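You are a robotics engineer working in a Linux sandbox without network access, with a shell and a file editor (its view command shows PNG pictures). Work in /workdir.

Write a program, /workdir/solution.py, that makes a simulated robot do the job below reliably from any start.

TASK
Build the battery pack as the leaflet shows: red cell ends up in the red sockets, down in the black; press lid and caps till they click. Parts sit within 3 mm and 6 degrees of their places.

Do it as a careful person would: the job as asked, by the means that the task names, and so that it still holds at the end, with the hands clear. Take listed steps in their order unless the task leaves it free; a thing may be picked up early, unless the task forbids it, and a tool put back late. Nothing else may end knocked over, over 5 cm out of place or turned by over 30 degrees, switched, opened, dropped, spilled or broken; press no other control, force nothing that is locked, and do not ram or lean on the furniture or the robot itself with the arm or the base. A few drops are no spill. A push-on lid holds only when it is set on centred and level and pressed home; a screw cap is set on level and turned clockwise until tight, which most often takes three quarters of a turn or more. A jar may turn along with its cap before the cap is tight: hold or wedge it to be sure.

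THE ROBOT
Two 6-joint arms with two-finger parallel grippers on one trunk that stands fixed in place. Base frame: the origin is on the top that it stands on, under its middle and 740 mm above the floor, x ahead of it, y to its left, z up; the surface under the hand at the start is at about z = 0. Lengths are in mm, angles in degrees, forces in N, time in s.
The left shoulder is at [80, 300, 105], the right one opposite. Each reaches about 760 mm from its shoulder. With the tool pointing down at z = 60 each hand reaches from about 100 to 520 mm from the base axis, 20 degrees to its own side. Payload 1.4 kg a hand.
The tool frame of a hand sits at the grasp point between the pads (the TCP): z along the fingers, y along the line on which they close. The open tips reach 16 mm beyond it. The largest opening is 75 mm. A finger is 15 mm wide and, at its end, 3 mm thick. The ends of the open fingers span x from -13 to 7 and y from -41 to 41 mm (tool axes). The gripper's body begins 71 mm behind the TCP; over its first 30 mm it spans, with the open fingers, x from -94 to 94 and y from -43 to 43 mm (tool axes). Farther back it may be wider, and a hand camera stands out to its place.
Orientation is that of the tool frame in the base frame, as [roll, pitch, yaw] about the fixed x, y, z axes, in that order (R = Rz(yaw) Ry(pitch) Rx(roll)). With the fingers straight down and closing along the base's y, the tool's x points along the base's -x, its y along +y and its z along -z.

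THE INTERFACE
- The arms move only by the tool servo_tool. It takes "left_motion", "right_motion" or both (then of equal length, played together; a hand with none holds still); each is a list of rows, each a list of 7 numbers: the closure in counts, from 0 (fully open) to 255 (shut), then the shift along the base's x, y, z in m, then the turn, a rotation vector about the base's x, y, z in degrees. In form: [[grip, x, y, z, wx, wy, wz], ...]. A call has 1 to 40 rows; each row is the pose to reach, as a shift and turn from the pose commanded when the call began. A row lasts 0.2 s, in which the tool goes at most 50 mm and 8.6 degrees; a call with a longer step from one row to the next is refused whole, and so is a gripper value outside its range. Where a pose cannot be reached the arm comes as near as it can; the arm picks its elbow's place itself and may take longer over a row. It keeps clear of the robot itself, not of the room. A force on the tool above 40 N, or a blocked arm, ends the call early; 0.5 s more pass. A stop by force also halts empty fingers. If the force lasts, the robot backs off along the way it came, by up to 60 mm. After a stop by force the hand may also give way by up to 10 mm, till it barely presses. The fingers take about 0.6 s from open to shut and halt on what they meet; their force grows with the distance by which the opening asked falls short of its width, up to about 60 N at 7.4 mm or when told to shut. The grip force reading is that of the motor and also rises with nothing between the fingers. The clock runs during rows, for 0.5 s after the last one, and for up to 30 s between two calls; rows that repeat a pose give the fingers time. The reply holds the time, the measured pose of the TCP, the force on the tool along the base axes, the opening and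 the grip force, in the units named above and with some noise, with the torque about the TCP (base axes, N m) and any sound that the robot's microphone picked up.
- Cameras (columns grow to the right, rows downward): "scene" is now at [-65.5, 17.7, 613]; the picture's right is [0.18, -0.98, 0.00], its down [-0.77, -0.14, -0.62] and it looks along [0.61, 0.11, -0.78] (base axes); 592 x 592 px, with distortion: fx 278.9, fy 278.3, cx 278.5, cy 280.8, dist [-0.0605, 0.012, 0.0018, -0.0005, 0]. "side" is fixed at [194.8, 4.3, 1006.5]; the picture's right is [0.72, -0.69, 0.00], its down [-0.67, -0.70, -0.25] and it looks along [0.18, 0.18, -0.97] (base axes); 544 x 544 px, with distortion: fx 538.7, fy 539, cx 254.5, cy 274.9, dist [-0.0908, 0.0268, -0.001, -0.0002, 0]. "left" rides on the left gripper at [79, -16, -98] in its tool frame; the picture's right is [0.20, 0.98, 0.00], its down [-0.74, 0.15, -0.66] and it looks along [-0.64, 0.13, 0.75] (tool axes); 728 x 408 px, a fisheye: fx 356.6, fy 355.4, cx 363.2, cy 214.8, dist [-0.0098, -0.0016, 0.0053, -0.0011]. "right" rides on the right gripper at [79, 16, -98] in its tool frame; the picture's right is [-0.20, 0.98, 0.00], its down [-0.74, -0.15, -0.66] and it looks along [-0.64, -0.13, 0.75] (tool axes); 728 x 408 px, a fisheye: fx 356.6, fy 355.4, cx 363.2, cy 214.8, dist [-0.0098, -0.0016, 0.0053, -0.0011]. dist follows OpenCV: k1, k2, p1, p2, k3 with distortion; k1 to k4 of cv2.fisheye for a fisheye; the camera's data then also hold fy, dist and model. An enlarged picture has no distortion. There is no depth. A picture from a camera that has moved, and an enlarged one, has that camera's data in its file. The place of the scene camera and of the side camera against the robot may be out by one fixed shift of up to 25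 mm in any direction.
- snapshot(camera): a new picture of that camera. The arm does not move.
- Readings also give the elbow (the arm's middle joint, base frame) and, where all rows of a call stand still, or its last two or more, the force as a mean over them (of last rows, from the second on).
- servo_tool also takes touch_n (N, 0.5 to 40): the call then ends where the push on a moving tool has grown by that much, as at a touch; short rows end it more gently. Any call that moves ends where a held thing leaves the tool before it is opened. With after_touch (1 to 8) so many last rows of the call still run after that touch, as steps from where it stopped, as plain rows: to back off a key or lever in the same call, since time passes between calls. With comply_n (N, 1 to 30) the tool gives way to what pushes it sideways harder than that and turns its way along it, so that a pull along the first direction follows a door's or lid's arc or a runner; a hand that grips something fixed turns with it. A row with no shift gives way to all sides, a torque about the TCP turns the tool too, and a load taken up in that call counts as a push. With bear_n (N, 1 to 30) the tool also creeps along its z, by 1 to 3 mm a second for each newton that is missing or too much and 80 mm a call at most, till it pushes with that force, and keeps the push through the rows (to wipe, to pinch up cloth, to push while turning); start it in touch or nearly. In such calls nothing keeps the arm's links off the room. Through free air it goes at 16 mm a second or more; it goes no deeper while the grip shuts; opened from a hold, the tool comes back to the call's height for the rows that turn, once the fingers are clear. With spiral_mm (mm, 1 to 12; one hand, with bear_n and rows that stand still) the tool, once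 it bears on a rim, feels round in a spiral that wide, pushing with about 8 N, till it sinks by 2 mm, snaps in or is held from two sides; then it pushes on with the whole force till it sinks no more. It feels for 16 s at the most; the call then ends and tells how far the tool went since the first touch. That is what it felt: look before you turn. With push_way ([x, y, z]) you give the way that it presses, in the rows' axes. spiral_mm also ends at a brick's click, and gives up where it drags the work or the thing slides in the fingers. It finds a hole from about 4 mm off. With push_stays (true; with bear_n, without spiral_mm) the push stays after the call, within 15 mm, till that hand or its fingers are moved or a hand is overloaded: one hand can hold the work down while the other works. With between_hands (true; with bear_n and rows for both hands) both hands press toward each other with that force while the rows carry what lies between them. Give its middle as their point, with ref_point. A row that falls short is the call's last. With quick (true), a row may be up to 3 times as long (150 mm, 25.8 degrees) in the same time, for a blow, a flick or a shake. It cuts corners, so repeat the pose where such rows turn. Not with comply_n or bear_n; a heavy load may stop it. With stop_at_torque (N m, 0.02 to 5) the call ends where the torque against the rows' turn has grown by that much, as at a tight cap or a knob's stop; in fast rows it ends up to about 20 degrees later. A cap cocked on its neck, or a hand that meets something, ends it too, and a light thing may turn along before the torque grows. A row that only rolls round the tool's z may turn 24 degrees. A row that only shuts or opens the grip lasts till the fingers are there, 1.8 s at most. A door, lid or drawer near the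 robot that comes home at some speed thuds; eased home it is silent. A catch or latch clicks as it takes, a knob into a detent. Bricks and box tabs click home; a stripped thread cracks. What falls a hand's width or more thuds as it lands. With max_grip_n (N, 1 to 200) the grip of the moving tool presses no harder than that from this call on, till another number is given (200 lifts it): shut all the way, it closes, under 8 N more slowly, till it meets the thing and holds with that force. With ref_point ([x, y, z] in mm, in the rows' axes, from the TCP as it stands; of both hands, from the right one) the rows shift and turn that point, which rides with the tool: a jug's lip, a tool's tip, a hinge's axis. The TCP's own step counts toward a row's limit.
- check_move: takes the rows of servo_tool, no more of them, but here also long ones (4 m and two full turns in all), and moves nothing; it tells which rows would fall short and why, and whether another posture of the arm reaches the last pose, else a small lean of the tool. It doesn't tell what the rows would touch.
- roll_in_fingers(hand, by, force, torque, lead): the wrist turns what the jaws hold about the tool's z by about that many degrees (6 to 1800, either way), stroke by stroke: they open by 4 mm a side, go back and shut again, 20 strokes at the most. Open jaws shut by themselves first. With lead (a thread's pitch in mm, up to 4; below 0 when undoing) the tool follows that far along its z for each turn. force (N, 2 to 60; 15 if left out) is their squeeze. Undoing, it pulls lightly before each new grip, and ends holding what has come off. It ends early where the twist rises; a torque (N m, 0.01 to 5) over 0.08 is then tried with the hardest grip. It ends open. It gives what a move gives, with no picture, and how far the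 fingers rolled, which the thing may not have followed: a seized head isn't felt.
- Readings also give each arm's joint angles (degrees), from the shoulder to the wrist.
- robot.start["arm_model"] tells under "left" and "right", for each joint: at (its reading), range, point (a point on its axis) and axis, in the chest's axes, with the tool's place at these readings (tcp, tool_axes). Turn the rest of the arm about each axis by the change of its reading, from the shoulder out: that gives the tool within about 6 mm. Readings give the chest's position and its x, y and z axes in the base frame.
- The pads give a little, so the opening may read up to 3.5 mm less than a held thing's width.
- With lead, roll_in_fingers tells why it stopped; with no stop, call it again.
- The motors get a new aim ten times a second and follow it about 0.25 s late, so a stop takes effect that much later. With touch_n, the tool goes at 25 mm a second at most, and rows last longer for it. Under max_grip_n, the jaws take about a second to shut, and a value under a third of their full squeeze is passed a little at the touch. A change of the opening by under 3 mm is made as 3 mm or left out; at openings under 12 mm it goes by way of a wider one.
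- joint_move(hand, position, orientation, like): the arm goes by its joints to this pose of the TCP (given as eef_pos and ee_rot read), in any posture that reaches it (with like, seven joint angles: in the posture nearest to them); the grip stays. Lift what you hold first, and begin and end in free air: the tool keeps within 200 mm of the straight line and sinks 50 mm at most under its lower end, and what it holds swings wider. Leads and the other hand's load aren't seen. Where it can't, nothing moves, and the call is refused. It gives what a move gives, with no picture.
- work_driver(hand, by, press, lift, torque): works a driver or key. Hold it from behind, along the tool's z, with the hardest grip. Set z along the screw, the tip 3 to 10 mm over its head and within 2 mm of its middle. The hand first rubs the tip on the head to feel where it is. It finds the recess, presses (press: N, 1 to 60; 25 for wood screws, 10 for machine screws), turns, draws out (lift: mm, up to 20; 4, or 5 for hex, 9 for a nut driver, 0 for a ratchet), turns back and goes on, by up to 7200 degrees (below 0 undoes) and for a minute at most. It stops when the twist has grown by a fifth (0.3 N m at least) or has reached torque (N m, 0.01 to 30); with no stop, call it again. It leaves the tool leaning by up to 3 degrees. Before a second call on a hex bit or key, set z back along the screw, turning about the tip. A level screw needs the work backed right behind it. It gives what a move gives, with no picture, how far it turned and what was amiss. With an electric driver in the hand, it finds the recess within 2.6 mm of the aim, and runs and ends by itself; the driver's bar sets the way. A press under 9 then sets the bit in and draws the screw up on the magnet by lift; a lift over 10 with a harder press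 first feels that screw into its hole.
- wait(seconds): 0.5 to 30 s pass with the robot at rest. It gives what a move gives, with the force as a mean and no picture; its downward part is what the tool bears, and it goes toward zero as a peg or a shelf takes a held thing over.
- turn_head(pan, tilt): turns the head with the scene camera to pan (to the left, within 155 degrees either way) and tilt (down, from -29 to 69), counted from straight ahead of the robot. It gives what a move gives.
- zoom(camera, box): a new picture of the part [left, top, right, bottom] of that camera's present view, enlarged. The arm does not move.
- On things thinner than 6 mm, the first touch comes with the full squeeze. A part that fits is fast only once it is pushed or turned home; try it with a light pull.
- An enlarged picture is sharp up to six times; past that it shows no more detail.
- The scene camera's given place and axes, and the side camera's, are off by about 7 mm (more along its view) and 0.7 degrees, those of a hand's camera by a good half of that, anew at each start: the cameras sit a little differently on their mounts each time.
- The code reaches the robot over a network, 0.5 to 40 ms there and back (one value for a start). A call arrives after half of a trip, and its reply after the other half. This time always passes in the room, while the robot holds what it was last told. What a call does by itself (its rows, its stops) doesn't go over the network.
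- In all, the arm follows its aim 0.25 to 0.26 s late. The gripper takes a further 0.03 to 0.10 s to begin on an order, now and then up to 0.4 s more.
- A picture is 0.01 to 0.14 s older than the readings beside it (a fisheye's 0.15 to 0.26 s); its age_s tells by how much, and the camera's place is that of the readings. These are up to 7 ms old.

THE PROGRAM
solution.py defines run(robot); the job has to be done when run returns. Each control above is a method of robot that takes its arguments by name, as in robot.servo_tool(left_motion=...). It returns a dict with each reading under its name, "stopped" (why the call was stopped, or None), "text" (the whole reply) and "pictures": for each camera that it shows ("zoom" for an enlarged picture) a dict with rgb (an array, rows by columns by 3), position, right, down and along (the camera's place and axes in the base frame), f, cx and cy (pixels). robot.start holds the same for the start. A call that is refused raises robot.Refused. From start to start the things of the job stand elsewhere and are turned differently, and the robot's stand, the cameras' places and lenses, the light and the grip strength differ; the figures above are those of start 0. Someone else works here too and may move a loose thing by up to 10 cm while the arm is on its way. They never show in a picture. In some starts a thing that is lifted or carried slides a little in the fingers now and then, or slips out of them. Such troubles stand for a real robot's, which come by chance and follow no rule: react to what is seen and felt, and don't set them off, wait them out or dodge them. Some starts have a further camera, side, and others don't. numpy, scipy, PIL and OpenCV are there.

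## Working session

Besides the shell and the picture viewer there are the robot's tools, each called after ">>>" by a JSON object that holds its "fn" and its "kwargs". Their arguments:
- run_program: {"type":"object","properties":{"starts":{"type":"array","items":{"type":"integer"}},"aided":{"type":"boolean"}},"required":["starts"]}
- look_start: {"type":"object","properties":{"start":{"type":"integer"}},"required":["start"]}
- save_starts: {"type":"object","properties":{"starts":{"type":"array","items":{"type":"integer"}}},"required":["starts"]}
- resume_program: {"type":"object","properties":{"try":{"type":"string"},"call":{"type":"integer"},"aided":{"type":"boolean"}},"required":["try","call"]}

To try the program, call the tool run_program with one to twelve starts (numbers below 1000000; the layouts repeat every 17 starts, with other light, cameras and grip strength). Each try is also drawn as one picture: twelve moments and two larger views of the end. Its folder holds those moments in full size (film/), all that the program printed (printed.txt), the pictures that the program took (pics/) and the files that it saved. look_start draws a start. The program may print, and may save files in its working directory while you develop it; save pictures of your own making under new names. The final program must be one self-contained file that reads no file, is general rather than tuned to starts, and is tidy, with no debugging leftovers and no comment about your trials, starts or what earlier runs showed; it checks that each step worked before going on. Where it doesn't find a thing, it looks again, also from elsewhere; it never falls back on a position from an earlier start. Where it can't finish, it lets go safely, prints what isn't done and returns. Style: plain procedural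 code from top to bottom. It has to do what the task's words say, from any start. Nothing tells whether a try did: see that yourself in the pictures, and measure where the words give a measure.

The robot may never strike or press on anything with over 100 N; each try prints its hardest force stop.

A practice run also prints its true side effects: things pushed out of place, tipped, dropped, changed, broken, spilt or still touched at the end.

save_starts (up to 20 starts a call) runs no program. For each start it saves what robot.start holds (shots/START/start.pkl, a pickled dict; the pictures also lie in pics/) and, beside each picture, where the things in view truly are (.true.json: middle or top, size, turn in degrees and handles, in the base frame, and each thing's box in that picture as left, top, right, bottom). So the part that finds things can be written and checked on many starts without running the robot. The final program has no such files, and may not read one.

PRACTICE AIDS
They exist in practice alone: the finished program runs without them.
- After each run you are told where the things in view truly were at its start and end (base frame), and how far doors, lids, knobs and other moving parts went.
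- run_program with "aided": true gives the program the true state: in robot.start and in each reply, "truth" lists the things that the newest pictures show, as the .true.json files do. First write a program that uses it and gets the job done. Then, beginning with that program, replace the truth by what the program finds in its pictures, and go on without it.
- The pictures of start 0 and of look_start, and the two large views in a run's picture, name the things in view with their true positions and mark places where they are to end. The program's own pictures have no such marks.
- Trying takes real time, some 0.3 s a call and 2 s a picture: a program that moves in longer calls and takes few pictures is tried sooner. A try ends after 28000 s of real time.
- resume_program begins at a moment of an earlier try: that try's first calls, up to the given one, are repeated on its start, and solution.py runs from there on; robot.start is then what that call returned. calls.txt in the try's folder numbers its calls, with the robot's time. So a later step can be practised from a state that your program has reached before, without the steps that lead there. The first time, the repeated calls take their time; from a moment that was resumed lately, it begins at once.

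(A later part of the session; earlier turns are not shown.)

```bash
cd /workdir/dev; cat p4_belief.py p5_look.py p6_find.py
```

```text
# ---------------------------------------------------------------- what is believed, and how well
# One Kalman filter holds the errors of both arms, of the cameras and of the things' poses. An arm's errors are
# a twist of its foot, and for each joint an offset, a sag under load and a backlash, and a rest that drifts.

NOW = {}
THINGS, ASIDE = [], []
ERROR = {}
ARMS = {}
BELIEF = dict(cov=np.zeros((0, 0)), rows={})
DRIFT = np.array([0.7, 0.7, 0.7, 0.13, 0.13, 0.13])
ARM_SPREAD = np.r_[3, 3, 3, 0.5, 0.5, 0.5, [2.5] * 6, 0, 0.15, 0.25, 0.6, 0.6, 0, 0.15, 0.03, 0.03, 0.05, 0.08, 0.08, DRIFT]


def variances(*spread):
    return np.diag(np.square(np.hstack(spread), dtype=float))


def enlist(name, cov):
    """Forgets how well the named errors were known, and starts them anew."""
    if name not in BELIEF["rows"]:
        n = len(BELIEF["cov"])
        BELIEF["rows"][name], BELIEF["cov"] = slice(n, n + len(cov)), np.pad(BELIEF["cov"], (0, len(cov)))
    k, P = BELIEF["rows"][name], BELIEF["cov"]
    P[k], P[:, k] = 0, 0
    P[k, k] = cov


def loosen(thing, cov):
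    k = BELIEF["rows"][thing["name"]]
    BELIEF["cov"][k, k] += cov


def begin(start):
    NOW.update(start, fitting=None, setbacks=0, wary=True)
    ERROR["scene"] = np.zeros(9)
    enlist("scene", variances([10] * 3, 5, 5, 8, [0.6] * 3))
    for hand in HANDS:
        tool = pose_of(hand, start)
        ERROR[hand], ERROR[hand + " camera"] = np.zeros(30), np.zeros(6)
        enlist(hand, variances(ARM_SPREAD))
        enlist(hand + " camera", variances([3.2] * 3, [0.35] * 3))
        ARMS[hand] = dict(read=tool, aim=tool, lash=np.zeros(6), grip=0.0, mount=inv(tool) @ camera_pose(start["pictures"][hand]))


def note_pose(hand, read):
    """Takes a new reading of the tool's pose. The farther the arm went, the less is known of its drift."""
    distance, degrees = gap(ARMS[hand]["read"], read)
    keep = np.exp(-distance / 300 - degrees / 60)
    k, P = np.arange(BELIEF["rows"][hand].stop - 6, BELIEF["rows"][hand].stop), BELIEF["cov"]
    P[k] *= keep
    P[:, k] *= keep
    P[k, k] += (1 - keep ** 2) * DRIFT ** 2
    ERROR[hand][24:] *= keep
    ARMS[hand]["read"] = read


def lever(F):
    """Turns a small twist about frame F into the same twist about the base frame."""
    R = F[:3, :3]
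    return np.block([[R, np.radians(np.cross(F[:3, 3], R.T).T)], [np.zeros((3, 3)), R]])


def joint_axes(hand, q):
    """Twist of each joint about the base frame, and the torque of the arm's weight on it."""
    F = links(hand, q)
    P, wrist = F[:, :3, 3], apply(F[3], -TCP_AT)
    axes = np.array([EZ, F[0, :3, 1], F[0, :3, 1], F[0, :3, 1], F[2, :3, 0], F[3, :3, 2]])
    points = np.array([FOOT[hand], P[0], P[1], P[2], wrist, wrist])
    weights = np.array([(P[0] + P[1]) / 2, (P[1] + P[2]) / 2, P[2], apply(F[3], [-44, 0, -130])])
    carried = np.array([0.012, 0.010, 0.004, 0.009]) * (np.arange(4) >= np.array([0, 0, 1, 3, 3, 3])[:, None])
    moment = carried @ weights - carried.sum(1)[:, None] * points
    return np.vstack([np.radians(np.cross(points, axes)).T, axes.T]), np.sum(np.cross(moment, -EZ) * axes, 1)


def true_links(hand, read=None):
    """Where the links truly are when the tool's pose reads so."""
    e, read = ERROR[hand], ARMS[hand]["read"] if read is None else read
    q = backward(hand, read)[0]
    F = links(hand, q + e[6:12] + e[12:18] * joint_axes(hand, q)[1] + e[18:24] * ARMS[hand]["lash"])
    F[3] = F[3] @ twist(e[24:])
    return shift(*FOOT[hand]) @ twist(e[:6]) @ shift(*-FOOT[hand]) @ F


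def tool_of(hand):
    return true_links(hand)[3]


def reading_for(hand, T):
    """What the tool's pose has to read for the tool to be truly at T."""
    read = T @ inv(tool_of(hand)) @ ARMS[hand]["read"]
    for _ in range(4):
        read = T @ inv(true_links(hand, read)[3]) @ read
    return read


def frame_of(carrier):
    if carrier is None:
        return np.eye(4)
    return tool_of(carrier) if carrier in HANDS else place_of(named(carrier))


def place_of(thing):
    return frame_of(thing["on"]) @ thing["T"]


def named(name):
    return next((thing for thing in THINGS if thing["name"] == name), None)


def eye_of(pic):
    if pic["camera"] in HANDS:
        hand = pic["camera"]
        return tool_of(hand) @ ARMS[hand]["mount"] @ twist(ERROR[hand + " camera"])
    return shift(*ERROR["scene"][:3]) @ camera_pose(pic) @ twist(ERROR["scene"][3:])


def slopes(name):
    """How the pose of a tool or a thing changes, as a twist about the base frame, with all the errors."""
    H = np.zeros((6, len(BELIEF["cov"])))
    if name in HANDS:
        J, torque = joint_axes(name, backward(name, ARMS[name]["read"])[0])
        H[:, BELIEF["rows"][name]] = np.hstack([lever(shift(*FOOT[name])), J, J * torque, J * ARMS[name]["lash"],
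                                                lever(tool_of(name))])
    elif name is not None:
        thing = named(name)
        H = slopes(thing["on"])
        H[:, BELIEF["rows"][name]] = lever(frame_of(thing["on"]) @ shift(*thing["T"][:3, 3]))
        if thing["kind"] in ROUND and thing["on"] not in HANDS and abs(thing["T"][2, 2]) > 0.8:
            H[:, BELIEF["rows"][name].stop - 1] = 0  # the spin of an upright round thing means nothing
    return H


def eye_slopes(pic):
    camera = pic["camera"]
    H = slopes(camera if camera in HANDS else None)
    if camera in HANDS:
        H[:, BELIEF["rows"][camera + " camera"]] = lever(eye_of(pic))
    else:
        H[:, BELIEF["rows"]["scene"]] = np.hstack([np.eye(6, 3), lever(eye_of(pic))])
    return H


def nudged(T, e):
    return pose(twist(e)[:3, :3] @ T[:3, :3], T[:3, 3] + e[:3])


def correct(H, info, pull):
    """Takes in a measurement of H times the errors, given by its information matrix and vector."""
    P = BELIEF["cov"]
    gain = P @ H.T @ np.linalg.inv(np.eye(len(H)) + info @ H @ P @ H.T)
    step = gain @ pull
    P = P - gain @ info @ H @ P
    BELIEF["cov"] = (P + P.T) / 2
    for name in ERROR:
        ERROR[name] += step[BELIEF["rows"][name]]
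    for thing in THINGS:
        e, axis = step[BELIEF["rows"][thing["name"]]], thing["T"][:3, 2] * (thing["kind"] in ROUND)
        thing["T"] = nudged(thing["T"], np.r_[e[:3], e[3:] - axis * (axis @ e[3:])])


def hand_over(thing, carrier):
    """From now on the thing rides on a hand, on another thing or (None) on the bench."""
    T, before = place_of(thing), slopes(thing["name"])
    thing["on"], thing["T"] = carrier, inv(frame_of(carrier)) @ T
    A = np.eye(len(BELIEF["cov"]))
    A[BELIEF["rows"][thing["name"]]] = inv(lever(frame_of(carrier) @ shift(*thing["T"][:3, 3]))) @ (before - slopes(carrier))
    BELIEF["cov"] = A @ BELIEF["cov"] @ A.T


def add_thing(kind, T, cov):
    names = [kind] + ["%s %d" % (kind, n) for n in range(2, 40)]
    name = next(name for name in names if all(t["name"] != name for t in THINGS + ASIDE))
    thing = dict(name=name, kind=kind, T=T, on=None, seat=None, sure=True, clicked=False, sense=0.0, failures=0, missed=0)
    THINGS.append(thing)
    enlist(thing["name"], cov)
    return thing


# ---------------------------------------------------------------- looking at known things

CAPS = ("red_cap", "black_cap")
ROUND = ("cell",) + CAPS
FINGERS = {}


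def fingers_of(hand):
    opening = round(2 * max(NOW[hand + "_grip_width"], 0)) / 2
    if opening not in FINGERS:
        FINGERS[opening] = fingers_shape(opening)
    return FINGERS[opening]


def whole_scene():
    """The things in their order, then both hands' fingers, then the rest of the robot."""
    frames = {hand: true_links(hand) for hand in HANDS}
    carriers = {None: np.eye(4), **{hand: frames[hand][3] for hand in HANDS}}
    carriers.update({t["name"]: t["T"] for t in THINGS if t["on"] is None})
    return ([(SHAPES[t["kind"]], carriers[t["on"]] @ t["T"]) for t in THINGS]
            + [(fingers_of(hand), frames[hand][3]) for hand in HANDS]
            + [part for hand in HANDS for part in zip(LINKS[hand], frames[hand])] + [(STANDS, np.eye(4))])


def number_of(thing):
    return [t["name"] for t in THINGS].index(thing["name"])


def roughness(pic, C, F, radius):
    """Covariance of what a fit gets wrong however many edges it finds, about frame F."""
    sight = (F[:3, 3] - C[:3, 3]) @ F[:3, :3]
    blur = 0.1 + 0.25 * np.linalg.norm(sight) / pic["f"]
    R = variances([blur] * 3, [np.degrees(0.7 * blur / radius)] * 3)
    R[:3, :3] += np.outer(sight, sight) * (0.7 * blur / radius) ** 2
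    return R


def examine(pic, thing):
    """Fits a thing, or the fingers of a hand, to a picture. Changes nothing that is believed."""
    scene, C = whole_scene(), eye_of(pic)
    name = thing if thing in HANDS else thing["name"]
    number = len(THINGS) + HANDS.index(name) if name in HANDS else number_of(thing)
    form, T = scene[number]
    F = T if name in HANDS else T @ shift(*form["middle"])
    H = inv(lever(F)) @ (slopes(name) - eye_slopes(pic))
    free = np.diag([1, 1, 1, 1, 1, float(name in HANDS or thing["kind"] not in ROUND)])
    rough = roughness(pic, C, F, form["radius"])
    expected = free @ (H @ BELIEF["cov"] @ H.T + rough) @ free
    cov = 2 * expected
    J = pixel_slopes(pic, C, F, apply(T, form["points"][::7]))
    riders = [i for i, other in enumerate(THINGS) if other["on"] == name and name not in HANDS]
    seen = fit(pic, C, scene, [number] + riders, F, cov, search=np.einsum("nij,jk,nik->n", J, cov, J).mean() > 2.5 ** 2)
    if seen is None:
        return None
    info, pull = free @ seen["info"] @ free, free @ (seen["info"] @ seen["twist"] + seen["pull"])
    soften = np.linalg.inv(np.eye(6) + info @ rough)
    shrink = np.linalg.inv(np.eye(6) + info @ expected)
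    v = seen["twist"]
    seen.update(H=H, F=F, T=seen["move"] @ T, info=soften @ info, pull=soften @ pull, surprise=v @ shrink @ info @ v,
                spread=np.sqrt(np.trace(expected[:3, :3])))
    return seen


def absorb(seen):
    weight = min(1.0, 12 / max(seen["surprise"], 1e-6))
    correct(seen["H"], weight * seen["info"], weight * seen["pull"])


# ---------------------------------------------------------------- finding things anywhere in a picture

KIT = dict(leaflet=1, holder=1, rack=1, lid=1, stand=1, cell=8, bridge=4, board=1, red_cap=1, black_cap=1)
MAIN_PAINT = dict(leaflet="white", holder="grey", rack="wood", lid="orange", stand="wood", cell="teal",
                  bridge="yellow", board="green", red_cap="red", black_cap="black")
GRID = dict(leaflet=25, holder=10, rack=8, lid=7, stand=6, cell=3.5, bridge=4.5, board=5, red_cap=3.5, black_cap=3.5)
UP, OVER, SIDE, END = np.eye(4), turn(EX, 180), turn(EY, 90), turn(EX, 90)
LYING = dict(leaflet=[(UP, 360)], holder=[(UP, 360)], rack=[(UP, 180)], stand=[(UP, 180)], board=[(SIDE, 360), (OVER, 180)],
             lid=[(UP, 180), (OVER, 180), (END, 360)], cell=[(UP, 0), (OVER, 0), (SIDE, 360)],
             bridge=[(UP, 180), (OVER, 180), (SIDE, 360), (END, 360)],
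             red_cap=[(SIDE, 360), (UP, 0), (OVER, 0)], black_cap=[(SIDE, 360), (UP, 0), (OVER, 0)])
FIXTURES = ("leaflet", "holder", "rack", "stand")
WALL_BEHIND, STAND_FLOOR = 225.0, 6.0
BARE = np.zeros((130, 200), bool)
GHOSTS = []


def with_riders(kind, T):
    """A lost thing at a pose, and all that was seated on it."""
    return [(SHAPES[kind], T)] + [(SHAPES[thing["kind"]], T @ thing["T"]) for thing in ASIDE if thing["on"] == kind]


def skin_of(kind):
    """Points spread evenly over a thing, with their normals and paints."""
    form = SHAPES[kind]
    found, up = [], shift(0, 0, 1e5)
    size = np.ptp(form["points"], axis=0)
    spacing = np.sqrt(2 * size @ np.roll(size, 1) / 500)
    for way in np.vstack([np.eye(3), -np.eye(3)]):
        u, v = np.roll(way, 1), np.roll(way, 2)
        a, b = np.mgrid[-form["radius"]:form["radius"]:spacing, -form["radius"]:form["radius"]:spacing].reshape(2, -1, 1)
        eye = apply(up, form["middle"] + 2e4 * way)
        d = unit(a * u + b * v - 2e4 * way)
        depth, paint, body, normal = cast(with_riders(kind, up), eye, d)
        found.append(np.c_[apply(inv(up), eye + d * depth[:, None]), normal, paint][(body >= 0) & (normal @ way > 0.7)])
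    found = np.random.default_rng(0).permutation(np.vstack(found))
    return dict(points=found[:, :3], normals=found[:, 3:6], paints=found[:, 6].astype(int), area=spacing ** 2)


SKINS = {kind: skin_of(kind) for kind in SHAPES}


def resting(kind, R):
    """The pose in which a thing, turned so, rests on the bench with its middle over the origin."""
    if kind in ("leaflet", "holder"):
        return R
    middle = apply(R, SHAPES[kind]["middle"])
    return shift(-middle[0], -middle[1], -apply(R, SHAPES[kind]["points"])[:, 2].min()) @ R


def lacking(kind):
    return KIT[kind] - sum(thing["kind"] == kind for thing in THINGS + ASIDE)


def bench_cells(points):
    return tuple(np.clip((points[..., :2] + [250, 1000]) // 10, 0, np.array(BARE.shape) - 1).astype(int).T)


def within_work(points):
    """Within reach of an arm, and not behind the wall."""
    ok = np.hypot(points[..., 0] - 60, np.abs(points[..., 1]) - 300) < 880
    if named("leaflet"):
        ok &= apply(inv(place_of(named("leaflet"))), points)[..., 0] > -WALL_BEHIND
    return ok


def bench_room(points):
    """How far points lie inside the edge of the bench, as far as it has been seen."""
    cells = np.argwhere(BARE) * 10.0 + [-245, -995]
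    if len(cells) < 500:
        return np.full(len(points), 1e3)
    sides = ConvexHull(cells).equations
    return -(points[:, :2] @ sides[:, :2].T + sides[:, 2]).max(1)


def votes_of(pic):
    """For a thinned picture: how far each pixel speaks for each paint (-1 to 1; 0 where it is hidden or explained)."""
    C, scene, step = eye_of(pic), whole_scene(), pic["step"]
    colours = pic["colours"][::step, ::step]
    h, w = colours.shape[:2]
    px = np.mgrid[:h, :w][::-1].reshape(2, -1).T * step
    d = rays(pic, px) @ C[:3, :3].T
    ground = on_level(pic, C, px, 0)
    useful = in_picture(pic, px, 2) & (within_work(ground) | within_work(on_level(pic, C, px, min(260, C[2, 3] / 2))))
    body = np.full(h * w, len(scene))
    body[useful] = cast(scene, C[:3, 3], d[useful])[2]
    body = body.reshape(h, w)
    z = np.linalg.norm((colours[:, :, None] - COLOURS[:, :3]) / COLOURS[:, 3:], axis=-1)
    plain = z[..., [PAINT[p] for p in ("table", "grey", "black", "red", "teal", "yellow", "orange", "green", "wood")]]
    votes = np.clip(np.minimum(np.minimum(4 - z, z[..., :1] - z), plain.min(-1, keepdims=True) + 2 - z), -1, 1)
    votes = np.maximum(votes, np.where(z[..., :1] > 5, -0.4, -1))
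    known = cv2.dilate((body >= len(THINGS)).astype(np.uint8), np.ones((5, 5), np.uint8)) > 0
    for number, thing in enumerate(THINGS):
        if np.any(body == number):
            own = np.unique(SKINS[thing["kind"]]["paints"])
            own = own[own != PAINT["any"]]
            near = cv2.dilate((body == number).astype(np.uint8), np.ones((5, 5), np.uint8)) > 0
            known |= near & ((votes[..., own].max(-1) > -0.3) | (thing["kind"] == "leaflet"))
    votes[known] = 0
    votes[..., PAINT["any"]] = 0
    bare = ((body < 0) & (z[..., 0] < 2.5)).astype(np.uint8)
    return dict(votes=votes, known=known, ground=ground, px=px, bare=cv2.erode(bare, np.ones((3, 3), np.uint8)) > 0)


def note_bare(votes):
    """Adds to the map of the bare bench what a picture shows of it."""
    _, labels, sizes, _ = cv2.connectedComponentsWithStats(cv2.dilate(votes["bare"].astype(np.uint8), np.ones((3, 3), np.uint8)))
    large = np.isin(labels, 1 + np.flatnonzero(sizes[1:, 4] > 0.15 * sizes[1:, 4].max(initial=0)))
    ground = votes["ground"][(large & votes["bare"]).ravel()]
    BARE[bench_cells(ground[within_work(ground)])] = True


def rate(pic, votes, kind, T, most=150):
    """For many poses: the area that speaks for the thing, that as a share of the area in view, and the share in view."""
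    skin, C = SKINS[kind], eye_of(pic)
    k = np.flatnonzero(skin["paints"] != PAINT["any"])
    area, k = skin["area"] * max(len(k) / most, 1), k[:most]
    M = (inv(C) @ T).astype(np.float32)
    P = skin["points"][k].astype(np.float32) @ M[:, :3, :3].transpose(0, 2, 1) + M[:, None, :3, 3]
    weight = np.maximum(-np.einsum("tij,nj,ti->tn", M[:, :3, :3], skin["normals"][k], unit(M[:, :3, 3]), optimize=True), 0)
    h, w = votes["known"].shape
    u, v = np.moveaxis(np.clip(np.rint(project(pic, P) / pic["step"]), 0, [w - 1, h - 1]).astype(int), -1, 0)
    total, shown = np.sum(weight * votes["votes"][v, u, skin["paints"][k]], 1), np.sum(weight * ~votes["known"][v, u], 1)
    return total * area, total / np.maximum(shown, 1e-6), shown / np.maximum(weight.sum(1), 1e-6)


def flats(x, y, yaw):
    T = np.tile(np.eye(4), (len(x), 1, 1))
    T[:, :3, :3], T[:, 0, 3], T[:, 1, 3] = spin(2, yaw), x, y
    return T


def seeds_of(pic, votes, kind, height):
    """Places on a grid near which the picture shows the main paint of a thing, and nothing known."""
    shown = (votes["votes"][..., PAINT[MAIN_PAINT[kind]]] > 0.5).astype(np.uint8)
    shown = cv2.morphologyEx(shown, cv2.MORPH_OPEN, np.ones((2, 2), np.uint8))
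    points = on_level(pic, eye_of(pic), votes["px"][shown.ravel() > 0], height) if shown.any() else np.zeros((0, 3))
    points = points[within_work(points) & (np.linalg.norm(points - eye_of(pic)[:3, 3], axis=1) < 4 * pic["f"])]
    points = points[(bench_room(points) > -10) | (kind == "leaflet")]
    return np.unique(np.rint(points[:, :2] / GRID[kind]), axis=0) * GRID[kind]


def best_turns(pic, votes, kind, rest, period, seeds):
    """Tries a resting thing at many places, turned every way, and gives the poses that go best with the colours."""
    rng, found = np.random.default_rng(0), []
    pitch = np.clip(np.degrees(1.5 * GRID[kind] / SHAPES[kind]["radius"]), 8, 20)
    seeds, yaws = seeds[rng.permutation(len(seeds))[:900]], np.arange(0, max(period, 1), pitch)
    tried = np.c_[np.repeat(seeds, len(yaws), 0), np.tile(yaws, len(seeds))]
    score = np.concatenate([rate(pic, votes, kind, flats(*part.T) @ rest, 70)[0]
                            for part in np.array_split(tried, len(tried) // 4000 + 1)]) if len(seeds) else np.zeros(1)
    while score.max() > 0 and len(found) < 2 + 2 * KIT[kind]:
        best = tried[score.argmax()]
        score[(np.linalg.norm(tried[:, :2] - best[:2], axis=1) < 3 * GRID[kind]) & (np.abs(wrap(tried[:, 2] - best[2])) < 60)] = 0
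        for spread in (0.8, 0.4, 0.2):
            near = best + spread * rng.normal(size=(40, 3)) * [GRID[kind], GRID[kind], pitch * (period > 0)]
            best = near[np.argsort(-rate(pic, votes, kind, flats(*near.T) @ rest, 400)[0])[:4]].mean(0)
        found.append(flat(*best) @ rest)
    return found


def guesses(pic, votes, kind):
    """The poses, at rest on the bench, on the holder or the rack, or in a hole of either, that the colours speak for."""
    found, form, small = [], SHAPES[kind], kind not in FIXTURES
    blocks = packed(whole_scene()[:len(THINGS)] + [(STANDS, UP)])
    for floor in (0.0, DECK - 1.5) if small else (0.0,):
        for number, (R, period) in enumerate(LYING[kind][2:] if floor and kind == "cell" else LYING[kind]):
            rest = resting(kind, R)
            rest = shift(*-apply(rest, form["middle"])[:2], floor) @ rest
            seeds = seeds_of(pic, votes, kind, DECK if kind == "holder" else apply(rest, form["middle"])[2])
            if kind == "holder" and ASIDE:
                uppermost = max(ASIDE, key=lambda thing: thing["T"][2, 3])
                seeds = np.vstack([seeds, seeds_of(pic, votes, uppermost["kind"], uppermost["T"][2, 3] + 6)])
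            if floor and len(seeds):
                seeds = seeds[distances(at_height(seeds, 19)[:, None], 0.0, blocks) < -2]
            for T in best_turns(pic, votes, kind, rest, period, seeds):
                inside = distances(at_height(apply(T, [form["middle"]])[:, :2], floor + 6)[None], 0.0, blocks)[0] < -2
                found += [] if inside else [(T, 1.0 if number == 0 and not floor else 0.7)]
    if kind == "cell" and named("rack"):
        found += [(place_of(named("rack")) @ shift(x, y, 37.5) @ R, 1.5) for x, y in RACK_HOLES for R in (UP, OVER)]
    if kind == "board" and named("stand"):
        found.append((place_of(named("stand")) @ shift(0, 0, STAND_FLOOR), 1.5))
    if kind != "black_cap" and named("holder"):
        found += [(place_of(named("holder")) @ seat["T"], 1.5) for seat in open_seats() if seat["kind"] == kind]
    return found


def rest_spread(kind, T):
    """How well the pose of a thing is known from its resting alone. Hard by another thing it may lean on that."""
    low = apply(T, SKINS[kind]["points"])
    leans = kind not in FIXTURES and any(
        other["on"] is None and other["kind"] not in ("leaflet", "rack")
        and np.min(np.linalg.norm(low[:, None, :2] - apply(other["T"], SKINS[other["kind"]]["points"][:250])[:, :2], axis=-1)) < 3
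        for other in THINGS if np.linalg.norm(other["T"][:2, 3] - T[:2, 3]) < 200)
    height, tilt = (2.5, 5.0) if leans else (0.3, 1.0) if kind in ("board", "leaflet") or low[:, 2].min() > 3 else (0.2, 0.25)
    return variances(300, 300, height, tilt, tilt, 100)


def fit_guess(pic, kind, T):
    """Fits a thing that is only supposed to be at T. Gives its pose and how much of its outline was found."""
    scene, parts, form, C = whole_scene(), with_riders(kind, T), SHAPES[kind], eye_of(pic)
    F = shift(*apply(T, form["middle"]))
    cov = np.minimum(rest_spread(kind, T), variances([0.6 * GRID[kind]] * 3, [np.degrees(0.8 * GRID[kind] / form["radius"])] * 3))
    H = inv(lever(F)) @ eye_slopes(pic)
    cov += H @ BELIEF["cov"] @ H.T * np.outer(*[[0, 0, 1, 1, 1, 0]] * 2)
    seen = fit(pic, C, scene + parts, [len(scene) + i for i in range(len(parts))], F, cov)
    return (T, 0.0) if seen is None or seen["count"] < 10 else (seen["move"] @ T, seen["share"])


def outline_needed(kind, T, usual):
    """The share of its outline that a find has to show: more where one has proved false, and for the black cap,
    for which any dark spot may pass."""
    if NOW["wary"] and any(k == kind and np.linalg.norm(p - T[:3, 3]) < 25 for k, p in GHOSTS):
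        return 0.8
    return 0.5 if kind in FIXTURES else 0.7 if NOW["wary"] and kind == "black_cap" else usual


def find_in(pic, kinds, in_view=0.6, outline=0.7):
    """Adds the lacking things of these kinds that a picture shows: such a share of each in view, and of its outline found."""
    votes = None
    for kind in kinds:
        if lacking(kind) <= 0:
            continue
        votes = votes or votes_of(pic)
        options = guesses(pic, votes, kind)
        while options and lacking(kind) > 0:
            votes = votes or votes_of(pic)
            poses = np.array([T for T, _ in options])
            area, share, shown = rate(pic, votes, kind, poses, 400)
            area *= np.array([weight for _, weight in options]) * (share > 0.2) * (shown > in_view)
            if area.max() <= 0:
                break
            middles = poses[:, :3, :3] @ SHAPES[kind]["middle"] + poses[:, :3, 3]
            sights = unit(middles - eye_of(pic)[:3, 3])
            apart = np.linalg.norm(np.cross(sights, middles[area.argmax()] - eye_of(pic)[:3, 3]), axis=1)
            rivals = [i for i in np.argsort(-area)[:12] if apart[i] < 2.5 * GRID[kind] and area[i] > 0.5 * area.max()][:4]
            fitted = [fit_guess(pic, kind, poses[i]) for i in rivals]
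            colour = rate(pic, votes, kind, np.array([T for T, _ in fitted]), 400)[1]
            merit = [edges + c + 0.5 * area[i] / area.max() for (_, edges), c, i in zip(fitted, colour, rivals)]
            best = int(np.argmax(merit))
            T, edges = fitted[best]
            trace("guess", kind, T[:3, 3], "area", area[rivals], "edges", np.array([e for _, e in fitted]), "colour", colour, "shown", shown[rivals])
            if edges > outline_needed(kind, T, outline) and colour[best] > 0.15:
                adopt(pic, kind, T, poses[rivals[best]])
                votes = None
            options = [option for i, option in enumerate(options) if i not in rivals and area[i] > 0]


def adopt(pic, kind, T, rest):
    """Takes a thing that was fitted at T, resting as in the pose rest, into what is believed."""
    cov = rest_spread(kind, rest)
    thing = add_thing(kind, T, variances([4] * 3, [6] * 3))
    if kind == "holder":
        THINGS.extend(ASIDE)
        ASIDE.clear()
        SKINS[kind] = skin_of(kind)
    seen = examine(pic, thing)
    if seen is None or seen["share"] < 0.4:
        return forget(thing)
    enlist(thing["name"], variances([300] * 3, [100] * 3))
    correct(seen["H"], seen["info"], seen["pull"])
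    up = thing["T"][:3, :3] @ rest[2, :3]
    off = np.r_[0, 0, rest[2, 3] - thing["T"][2, 3], np.degrees(np.cross(up, EZ))]
    info = inv(cov) * np.diag([0, 0, 1, 1, 1, 0])
    correct(np.eye(len(BELIEF["cov"]))[BELIEF["rows"][thing["name"]]], info, info @ off)
    thing["sure"] = kind == "leaflet" or (seen["share"] > 0.7 and seen["count"] > 25)
    for other in [t for t in THINGS if t["on"] is None and t["kind"] not in FIXTURES and kind in ("holder", "rack")]:
        if distances(at_height([other["T"][:2, 3]], 10)[None], 0.0, packed([(SHAPES[kind], thing["T"])]))[0] < 8:
            forget(other)
    for seat in open_seats() if named("holder") else ():
        if seat["kind"] == kind and misfit(thing, place_of(named("holder")) @ seat["T"]) < 1:
            hand_over(thing, "holder")
            thing["seat"] = seat["name"]
    trace("adopt", thing["name"], place_of(thing)[:3, 3], round(seen["share"], 2), round(seen["count"]), thing["seat"])


def misfit(thing, T):
    """How far a thing is from a pose, as a share of what still counts as being there."""
    P, middle, kind = place_of(thing), SHAPES[thing["kind"]]["middle"], thing["kind"]
    distance = np.linalg.norm(apply(P, middle) - apply(T, middle))
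    degrees = max(angle(P[:3, 2], T[:3, 2]), (kind not in ROUND) * (90 - abs(90 - angle(P[:3, 0], T[:3, 0]))))
    return max(distance / 5, degrees / 25) if kind in CAPS else max(distance / 3.5, degrees / 7)
```

```bash
cd /workdir/dev; cat dl.py res.sh ev.sh t40.py t55.py ed.py; cat build.py | head -60
```

```text
# development helpers
import json,glob,pickle,sys,os
sys.path.insert(0,'/workdir/dev'); sys.path.insert(0,'/workdir')
from p0_base import *
for _f in sorted(glob.glob("/workdir/dev/p[1-9A-Z]_*.py")): exec(compile(open(_f).read(),_f,"exec"))
from truthlib import truth,start
np.set_printoptions(precision=2,suppress=True,linewidth=170)
def untwist(T):
    return np.r_[T[:3, 3], rotvec(T)]
def yaw_of(T):
    return np.degrees(np.arctan2(T[1, 0], T[0, 0]))
def joints_of(hand, reading):
    q, s = reading[hand + "_joint angles"], SIGN[hand]
    return np.array([s * q[0], q[1], q[3], q[4], s * (q[5] - 90), s * q[6]])
def doubt(a, b, F):
    """Covariance of the pose of a against b, as a twist about frame F."""
    H = inv(lever(F)) @ (slopes(a) - slopes(b))
    return H @ BELIEF["cov"] @ H.T
def loadpic(f):
    f=f.replace('.png','').replace('.json','')
    p=json.load(open(f+'.json')); p={k:(np.array(v) if isinstance(v,list) else v) for k,v in p.items()}
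    p['rgb']=cv2.imread(f+'.png')[:,:,::-1].copy(); return p
def rectify(pic,CT,xr,yr,z,s):
    xs=np.arange(xr[0],xr[1],1/s); ys=np.arange(yr[1],yr[0],-1/s)
    X,Y=np.meshgrid(xs,ys); P=np.stack([X,Y,np.full_like(X,z)],-1)
    uv=project(pic,apply(CT,P)).astype(np.float32)
    return cv2.remap(pic['rgb'],uv[...,0],uv[...,1],cv2.INTER_CUBIC)
def save(f,im): cv2.imwrite(f,np.ascontiguousarray(im[:,:,::-1]))
def grid(ims,n):
    h=max(i.shape[0] for i in ims); w=max(i.shape[1] for i in ims)
    ims=[np.pad(i,((0,h-i.shape[0]),(0,w-i.shape[1]),(0,0))) for i in ims]
    while len(ims)%n: ims.append(np.zeros_like(ims[0]))
    return np.vstack([np.hstack(ims[i:i+n]) for i in range(0,len(ims),n)])
def gamma(im,g=0.6): return (255*(im/255.)**g).astype(np.uint8)
def tool(az,tilt,roll,p):
    # tool pointing down, leaned by tilt toward azimuth az, rolled
    return shift(*p)@turn(EZ,az)@turn(EY,180-tilt)@turn(EZ,roll)
def rows_to(A,B,grip,n=None,step=25,rs=6,hold=0):
    d,a=gap(A,B); n=n or max(1,int(np.ceil(max(d/step,a/rs))))
    out=[]
    for i in range(1,n+1):
        T=blend(A,B,i/n); out.append([grip,*((T[:3,3]-A[:3,3])/1000),*rotvec(T[:3,:3]@A[:3,:3].T)])
    return [[float(v) for v in r] for r in out+[out[-1]]*hold]

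def overlay(pic,C,scene,movers,res=None,s=1,im=None):
    if im is None:
        im=gamma(pic['rgb']); im=cv2.resize(im,None,fx=s,fy=s,interpolation=cv2.INTER_CUBIC) if s!=1 else im.copy()
    if res is None:
        e=visible_edges(pic,C,scene,movers,2000)
        if e is None: return im
        px=e['px']; col=[(0,255,255)]*len(px)
    else:
        px=project(pic,apply(inv(C)@res['move'],res['edges']['P0'])) if 'P0' in res['edges'] else res['edges']['px']
        col=[(0,255,0) if f>0.3 else (255,0,255) for f in res['found']]
    for u,c in zip(px,col):
        x,y=np.round((u+0.5)*s-0.5).astype(int); im[max(y,0):y+1+(s>1),max(x,0):x+1+(s>1)]=c
    return im
from scipy.spatial import cKDTree
def shapefit(build,par,views,free,iters=4,cov=np.diag([3,3,3,2,2,2.])**2,reach=(5,4,3,2.5,2.5,2.5),sig=3.0):
    """views: dicts with pic, C, T, others (list), arg (passed to build)"""
    par=dict(par); p0=dict(par)
    for it in range(iters):
        cache={}
        Hs=np.eye(len(free))/sig**2; g=np.array([p0[k]-par[k] for k in free])/sig**2; sh=[];rms=[]
        for v in views:
            a=v.get('arg')
            if a not in cache:
                S=build(par,a); D=[]
                for k in free:
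                    S2=build({**par,k:par[k]+0.02},a)
                    key=lambda e:np.c_[e[:,:3],np.abs(e[:,3:6]),e[:,6:9]+e[:,9:12]]
                    j=cKDTree(key(S2['edges'])).query(key(S['edges']))[1]
                    d=(S2['edges'][j,:3]-S['edges'][:,:3]); d-=S['edges'][:,3:6]*np.sum(d*S['edges'][:,3:6],1)[:,None]
                    d[np.linalg.norm(d,axis=1)>0.1]=0
                    D.append(d/0.02)
                cache[a]=(S,np.stack(D,-1),cKDTree(S['edges'][:,:3]))
            S,D,tree=cache[a]; pic,C=v['pic'],v['C']; cv=v.get('cov',cov)
            v.setdefault('T0',v['T'])
            r=fit(pic,C,[(S,v['T'])]+v.get('others',[]),[0],v['T'],cv,search=it==0)
            if r is None: continue
            v['T']=T=r['move']@v['T']; v['res']=r
            e=visible_edges(pic,C,[(S,T)]+v.get('others',[]),[0],900)
            if e is None or r['share']<0.3: continue
            off,tr,unk=find_edges(pic,e,e['px'],reach[it])
            J=pixel_slopes(pic,C,T,e['P']); A=np.einsum('ni,nij->nj',e['n'],J)
            B=np.einsum('nj,njk->nk',A[:,:3],D[tree.query(apply(inv(T),e['P']))[1]])
            w=tr*np.where(unk,0.4,1)/(1+(off/(0.6*reach[it]))**2)**2*0.5
            K=np.linalg.inv(cv); AA=A.T@(A*w[:,None])+K; AB=A.T@(B*w[:,None]); ga=A.T@(w*off)-K@untwist(inv(v['T0'])@T)
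            Hs+=B.T@(B*w[:,None])-AB.T@np.linalg.solve(AA,AB); g+=B.T@(w*off)-AB.T@np.linalg.solve(AA,ga)
            sh.append(r['share']); rms.append(np.sqrt(np.sum(w*off**2)/w.sum()))
        d=np.linalg.solve(Hs,g)
        for k,x in zip(free,d): par[k]+=x
        print(it,len(sh),'share',np.round(np.mean(sh),3),'rms',np.round(np.mean(rms),3))
    print({k:f'{par[k]:.2f}±{s:.2f}' for k,s in zip(free,np.sqrt(np.diag(np.linalg.inv(Hs))))})
    return par
def bench(s):
    cs=[t for t in truth(s%17) if t['name']=='pack cell' and t['tilt']==180]
    c=np.mean([t['centre'] for t in cs],0); return flat(c[0],c[1],cs[0]['yaw'])
KIND={'cell holder':'holder','pack cell':'cell','contact bridge':'bridge','balancer board':'board','pack lid':'lid','red terminal cap':'red_cap'}
def true_pose(t):
    k=KIND[t['name']]; c=np.array(t['centre'],float); R=turn(EZ,t['yaw'])
    if k=='cell': return k,shift(c[0],c[1],c[2]-0.5)@R@turn(EX,t['tilt'])
    if k in('holder','bridge','lid'): return k,shift(c[0],c[1],t['foot_top_z'][0])@R
    if k=='board': return k,shift(*c)@R@turn(EY,90)@shift(0,0,-28)
    return k,shift(*c)@R@turn(EX,90)
def reset():
    THINGS.clear(); ERROR.clear(); NOW.clear(); BELIEF.update(cov=np.zeros((0,0)),rows={})
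def survey_log(s):
    L=pickle.load(open(glob.glob(f'/workdir/runs/0[01][019]_start{s}/log.pkl')[0],'rb'))
    for p in [L['wide']]+L['tiles']+L['near']: p['camera']='scene'
    return L
def load_cal(s):
    c=pickle.load(open('/workdir/dev/cal17.pkl','rb'))[s]
    reset(); L=survey_log(s); begin(L['start']); ERROR['scene']=c['err']
    for k,T in c['things']: add_thing(k,T,variances(.3,.3,.15,.15,.15,.3))
    b=bench(s); add_thing('rack',b,variances(1,1,.15,.15,.15,1))
    for p in [L['wide']]+L['tiles']+L['near']: develop(p,c['white'])
    return L
def best_pic(pics,P):
    return min(pics,key=lambda p:np.linalg.norm(project(p,apply(inv(eye_of(p)),P))-296))
TRACE=[None]
LOG=[]   # recorded calls
SNAP=[]  # (call number, pic meta, belief) for drawing
def truth_errors():
    tr=next((r['truth'] for _,_,r in LOG[::-1] if 'truth' in r),None)
    return tr
VIEWS={}
STATES={}
KEPT=('NOW','THINGS','ASIDE','ERROR','ARMS','BELIEF','BARE','WHITES','MEMORY','GHOSTS','SHOVED_FROM')
def trace(*a,pic=None,seen=None,state=False,view=None,keep=False):
    if keep:
        NOW.pop('pictures',None); [MEMORY.pop(h,None) for h in HANDS]
        STATES[len(LOG)]=pickle.dumps({**{k:globals()[k] for k in KEPT if k in globals()},'head':ROBOT['head']}); return
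    if pic is not None: pic['n']=len(LOG)
    if view is not None:
        VIEWS[view['n']]=dict(meta={k:v for k,v in view.items() if k not in('rgb','fine','colours')},C=eye_of(view),things=[(t['name'],t['kind'],place_of(t)) for t in THINGS],
            links={h:true_links(h) for h in HANDS},jaws={h:NOW[h+'_grip_width'] for h in HANDS})
        return
    if TRACE[0] is None: return
    print('[%d]'%len(LOG),*a,file=TRACE[0],flush=True)
    if state and truth_errors():
        out=[]; d0=0
        for t in truth_errors():
            if t['name'] not in KIND: continue
            k=KIND[t['name']]; c=[x for x in THINGS if x['kind']==k]
            if not c: out.append(k+' none'); continue
            P=[apply(place_of(x),SHAPES[k]['middle']) for x in c]; i=np.argmin(np.linalg.norm(np.array(P)-t['centre'],axis=1))
            d=P[i]-t['centre']
            if k=='holder': d0=d*[1,1,0]
            if c[i]['name'] in [x for x in a if isinstance(x,str)] or np.linalg.norm(d-d0)>7: out.append(f"{c[i]['name']} err {(d-d0).round(1)} true {t['centre']} tilt {t['tilt']}")
        print('    TRUTH',' | '.join(out),file=TRACE[0],flush=True)
class Recorder:
    def __init__(s,robot): s.robot=robot; s.start=robot.start; s.Refused=robot.Refused
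    def __getattr__(s,name):
        def f(**k):
            r=getattr(s.robot,name)(**k)
            LOG.append((name,k,{**r,'pictures':{c:{a:b for a,b in p.items() if a!='rgb'} for c,p in r.get('pictures',{}).items()}}))
            return r
        return f
class Replay:
    def __init__(s,d,end=10**9):
        s.d=d; s.start,s.log=pickle.load(open(d+'/log.pkl','rb'))[:2]; s.end=end; LOG.clear()
    class Refused(Exception): pass
    def __getattr__(s,name):
        def f(**k):
            i=len(LOG)
            if i>=min(s.end,len(s.log)): raise StopIteration
            n,k0,r=s.log[i]; assert n==name,(i,n,name); LOG.append(s.log[i])
            return {**r,'pictures':{c:{**p,'rgb':logpic(s.d,i+1)} for c,p in r['pictures'].items()}}
        return f
_PICS={}
def logpic(d,n):
    if d not in _PICS:
        log=pickle.load(open(d+'/log.pkl','rb'))[1]
        fs=sorted([f for f in glob.glob(d+'/pics/*.png') if not os.path.basename(f).startswith('000_')],key=lambda f:int(os.path.basename(f).split('_')[0]))
        ns=[i+1 for i,(c,k,r) in enumerate(log) if r['pictures']]
        _PICS[d]=dict(zip(ns,fs[len(fs)-len(ns):]))
    return cv2.imread(_PICS[d][n])[:,:,::-1].copy()
def restore(d,n):
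    S=pickle.loads(pickle.load(open(d+'/log.pkl','rb'))[3][n]); ROBOT['head']=S.pop('head')
    for k,v in S.items():
        g=globals()[k]
        if isinstance(g,dict): g.clear(); g.update(v)
        else: g[:]=v
    NOW.setdefault('fitting',None); NOW.setdefault('setbacks',0); NOW.setdefault('wary',True); SKINS['holder']=skin_of('holder')
    for t in THINGS+ASIDE: t.update({'clicked':t['kind']=='lid' and bool(t['seat']),'sense':0.,'failures':0,'missed':0,'sure':True,**t})
def dev_run(robot,resume=None,exp=None):
    import time,traceback
    TRACE[0]=open('trace.txt','w'); t0=time.time()
    try:
        if resume:
            restore(rundir(resume[0]),resume[1]); ROBOT['robot']=Recorder(robot); LOG.extend([('none',{},{'pictures':{}})]*resume[1])
            if exp: exec(compile(open('/workdir/dev/'+exp).read(),exp,'exec'),globals())
            else: work(); finish()
        else:
            if exp: exec(compile(open('/workdir/dev/'+exp).read(),exp,'exec'),globals())
            run(Recorder(robot))
    except Exception: print(traceback.format_exc()[-700:])
    pickle.dump((robot.start,LOG,VIEWS,STATES),open('log.pkl','wb'))
    print('calls',len(LOG),'real',round(time.time()-t0),'clock',NOW.get('clock'))


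def rundir(r): return sorted(glob.glob('/workdir/runs/'+r+'*'))[0]
def load_view(d,n,V=None):
    V=V or pickle.load(open(d+'/log.pkl','rb'))[2]; v=V[n]
    pic=dict(v['meta'],rgb=logpic(d,n)); develop(pic,pic['white'])
    scene=[(SHAPES[k],T) for _,k,T in v['things']]+[(fingers_shape(max(v['jaws'][h],0)),v['links'][h][3]) for h in HANDS]+[p for h in HANDS for p in zip(LINKS[h],v['links'][h])]
    return pic,v['C'],scene,[t[0] for t in v['things']]
#!/bin/bash
# [X=exp.py] res.sh [run call] : write the dev solution.py
R=",None"; if [ -n "$1" ]; then R=",('$1',$2)"; fi
if [ -n "$X" ]; then R="$R,'$X'"; fi
cat > /workdir/solution.py <<E
import sys; sys.path.insert(0,'/workdir/dev')
import dl
def run(robot): dl.dev_run(robot$R)
E
#!/bin/bash
# ev.sh run : the notable events of a try
for d in ../runs/$1*/; do echo "== $(basename $d) $(tail -2 $d/printed.txt | tr '\n' ' ' | cut -c1-200)"; grep -E "\] (not |bad width|forget|survey \{'|peeked \{'|MOVE.*slide|MOVE.*-> (None|stand).* tilt|after release.*(None|False))|pressing.* 1$|pressing 54|slipped" $d/trace.txt | grep -vE "MOVE (left|right) [a-z_]+( [0-9])? (left|right) " | sed -E 's/np.float64//g; s/array//g; s/ +/ /g; s/\[ /[/g; s/ \]/]/g; s/([0-9])\.[0-9]+/\1/g; s/ grasp.*//; s/not seen or not workable/NSW/' | cut -c1-${2:-110}; done
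# t40.py run : last picture of each try
from dl import *
ims=[]
for d in sorted(glob.glob('/workdir/runs/'+sys.argv[1]+'*')):
    fs=sorted(glob.glob(d+'/pics/*zoom.png') or glob.glob(d+'/pics/*.png'),key=lambda f:int(os.path.basename(f).split('_')[0]))
    im=cv2.resize(gamma(cv2.imread(fs[-1])[:,:,::-1],0.7),(400,400),interpolation=cv2.INTER_AREA); cv2.putText(im,d.split('start')[1],(4,16),0,0.6,(255,255,0)); ims.append(im)
save('/tmp/a.png',grid(ims,4))
# t55.py run pic numbers... : grid of a run's pictures
from dl import *
d=rundir(sys.argv[1]); ims=[]
for n in sys.argv[2:]:
    f=glob.glob(f'{d}/pics/{int(n):03d}_*.png')[0]; im=gamma(cv2.imread(f)[:,:,::-1],0.75); im=cv2.resize(im,None,fx=640/im.shape[1],fy=640/im.shape[1]) if im.shape[1]>im.shape[0] else cv2.resize(im,(360,360)); im=im.copy(); cv2.putText(im,os.path.basename(f),(4,16),0,0.6,(255,0,0),2); ims.append(im)
save('/tmp/a.png',grid(ims,3))
def sub(f,a,b,n=1):
    f='/workdir/dev/'+f; s=open(f).read(); assert s.count(a)==n,(f,a,s.count(a)); open(f,'w').write(s.replace(a,b))
def func(f,name,new):
    """replace a top-level function"""
    import re
    f='/workdir/dev/'+f; s=open(f).read(); m=re.search(r'^def '+name+r'\(.*?(?=^\S|\Z)',s[0:],re.S|re.M)
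    i=m.start(); j=s.index('\n',i)
    while j<len(s) and (s[j+1:j+2] in (' ','\n')): j=s.find('\n',j+1) if s.find('\n',j+1)>=0 else len(s)
    body=new.strip('\n')
    open(f,'w').write(s[:i]+(body+'\n\n\n' if body else '')+s[j+1:] if j+1<len(s) else s[:i]+body+'\n')
# builds /workdir/solution.py from the parts
import glob,re,ast,sys
HEAD='''"""Builds the battery pack: cells, bridges, board, lid and caps, in the leaflet's order.

The parts are found by fitting their shapes to the pictures. A Kalman filter keeps their poses together with the errors
of the arms and cameras. Each move is planned from what is then believed, lined up by eye, finished by touch and checked.
"""
'''
src=HEAD+'\n'+'\n\n\n'.join(open(f).read().strip('\n') for f in sorted(glob.glob('/workdir/dev/p[0-9A-Z]_*.py')))+'\n'
src=''.join(l for l in src.splitlines(True) if not re.match(r'\s*trace\(',l))
src=re.sub(r'\n{4,}','\n\n\n',src)
assert 'trace' not in src.replace('np.trace','')
tree=ast.parse(src)
loads={n.id for n in ast.walk(tree) if isinstance(n,ast.Name) and isinstance(n.ctx,ast.Load)}
for n in tree.body:
    names=[n.name] if isinstance(n,ast.FunctionDef) else [x.id for t in getattr(n,'targets',[]) for x in ast.walk(t) if isinstance(x,ast.Name)]
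    for x in names:
        if x not in loads and x!='run': print('unused',x)
    if isinstance(n,ast.FunctionDef):
        st={x.id for x in ast.walk(n) if isinstance(x,ast.Name) and isinstance(x.ctx,ast.Store)}|{a.arg for a in n.args.args}
        ld={x.id for x in ast.walk(n) if isinstance(x,ast.Name) and isinstance(x.ctx,ast.Load)}
        if st-ld-{'_'}: print('unused in',n.name,st-ld-{'_'})
out=sys.argv[1] if len(sys.argv)>1 else '/workdir/solution.py'
open(out,'w').write(src); L=src.split('\n'); print(len(L),'lines; over 130:',sum(len(l)>130 for l in L))
```

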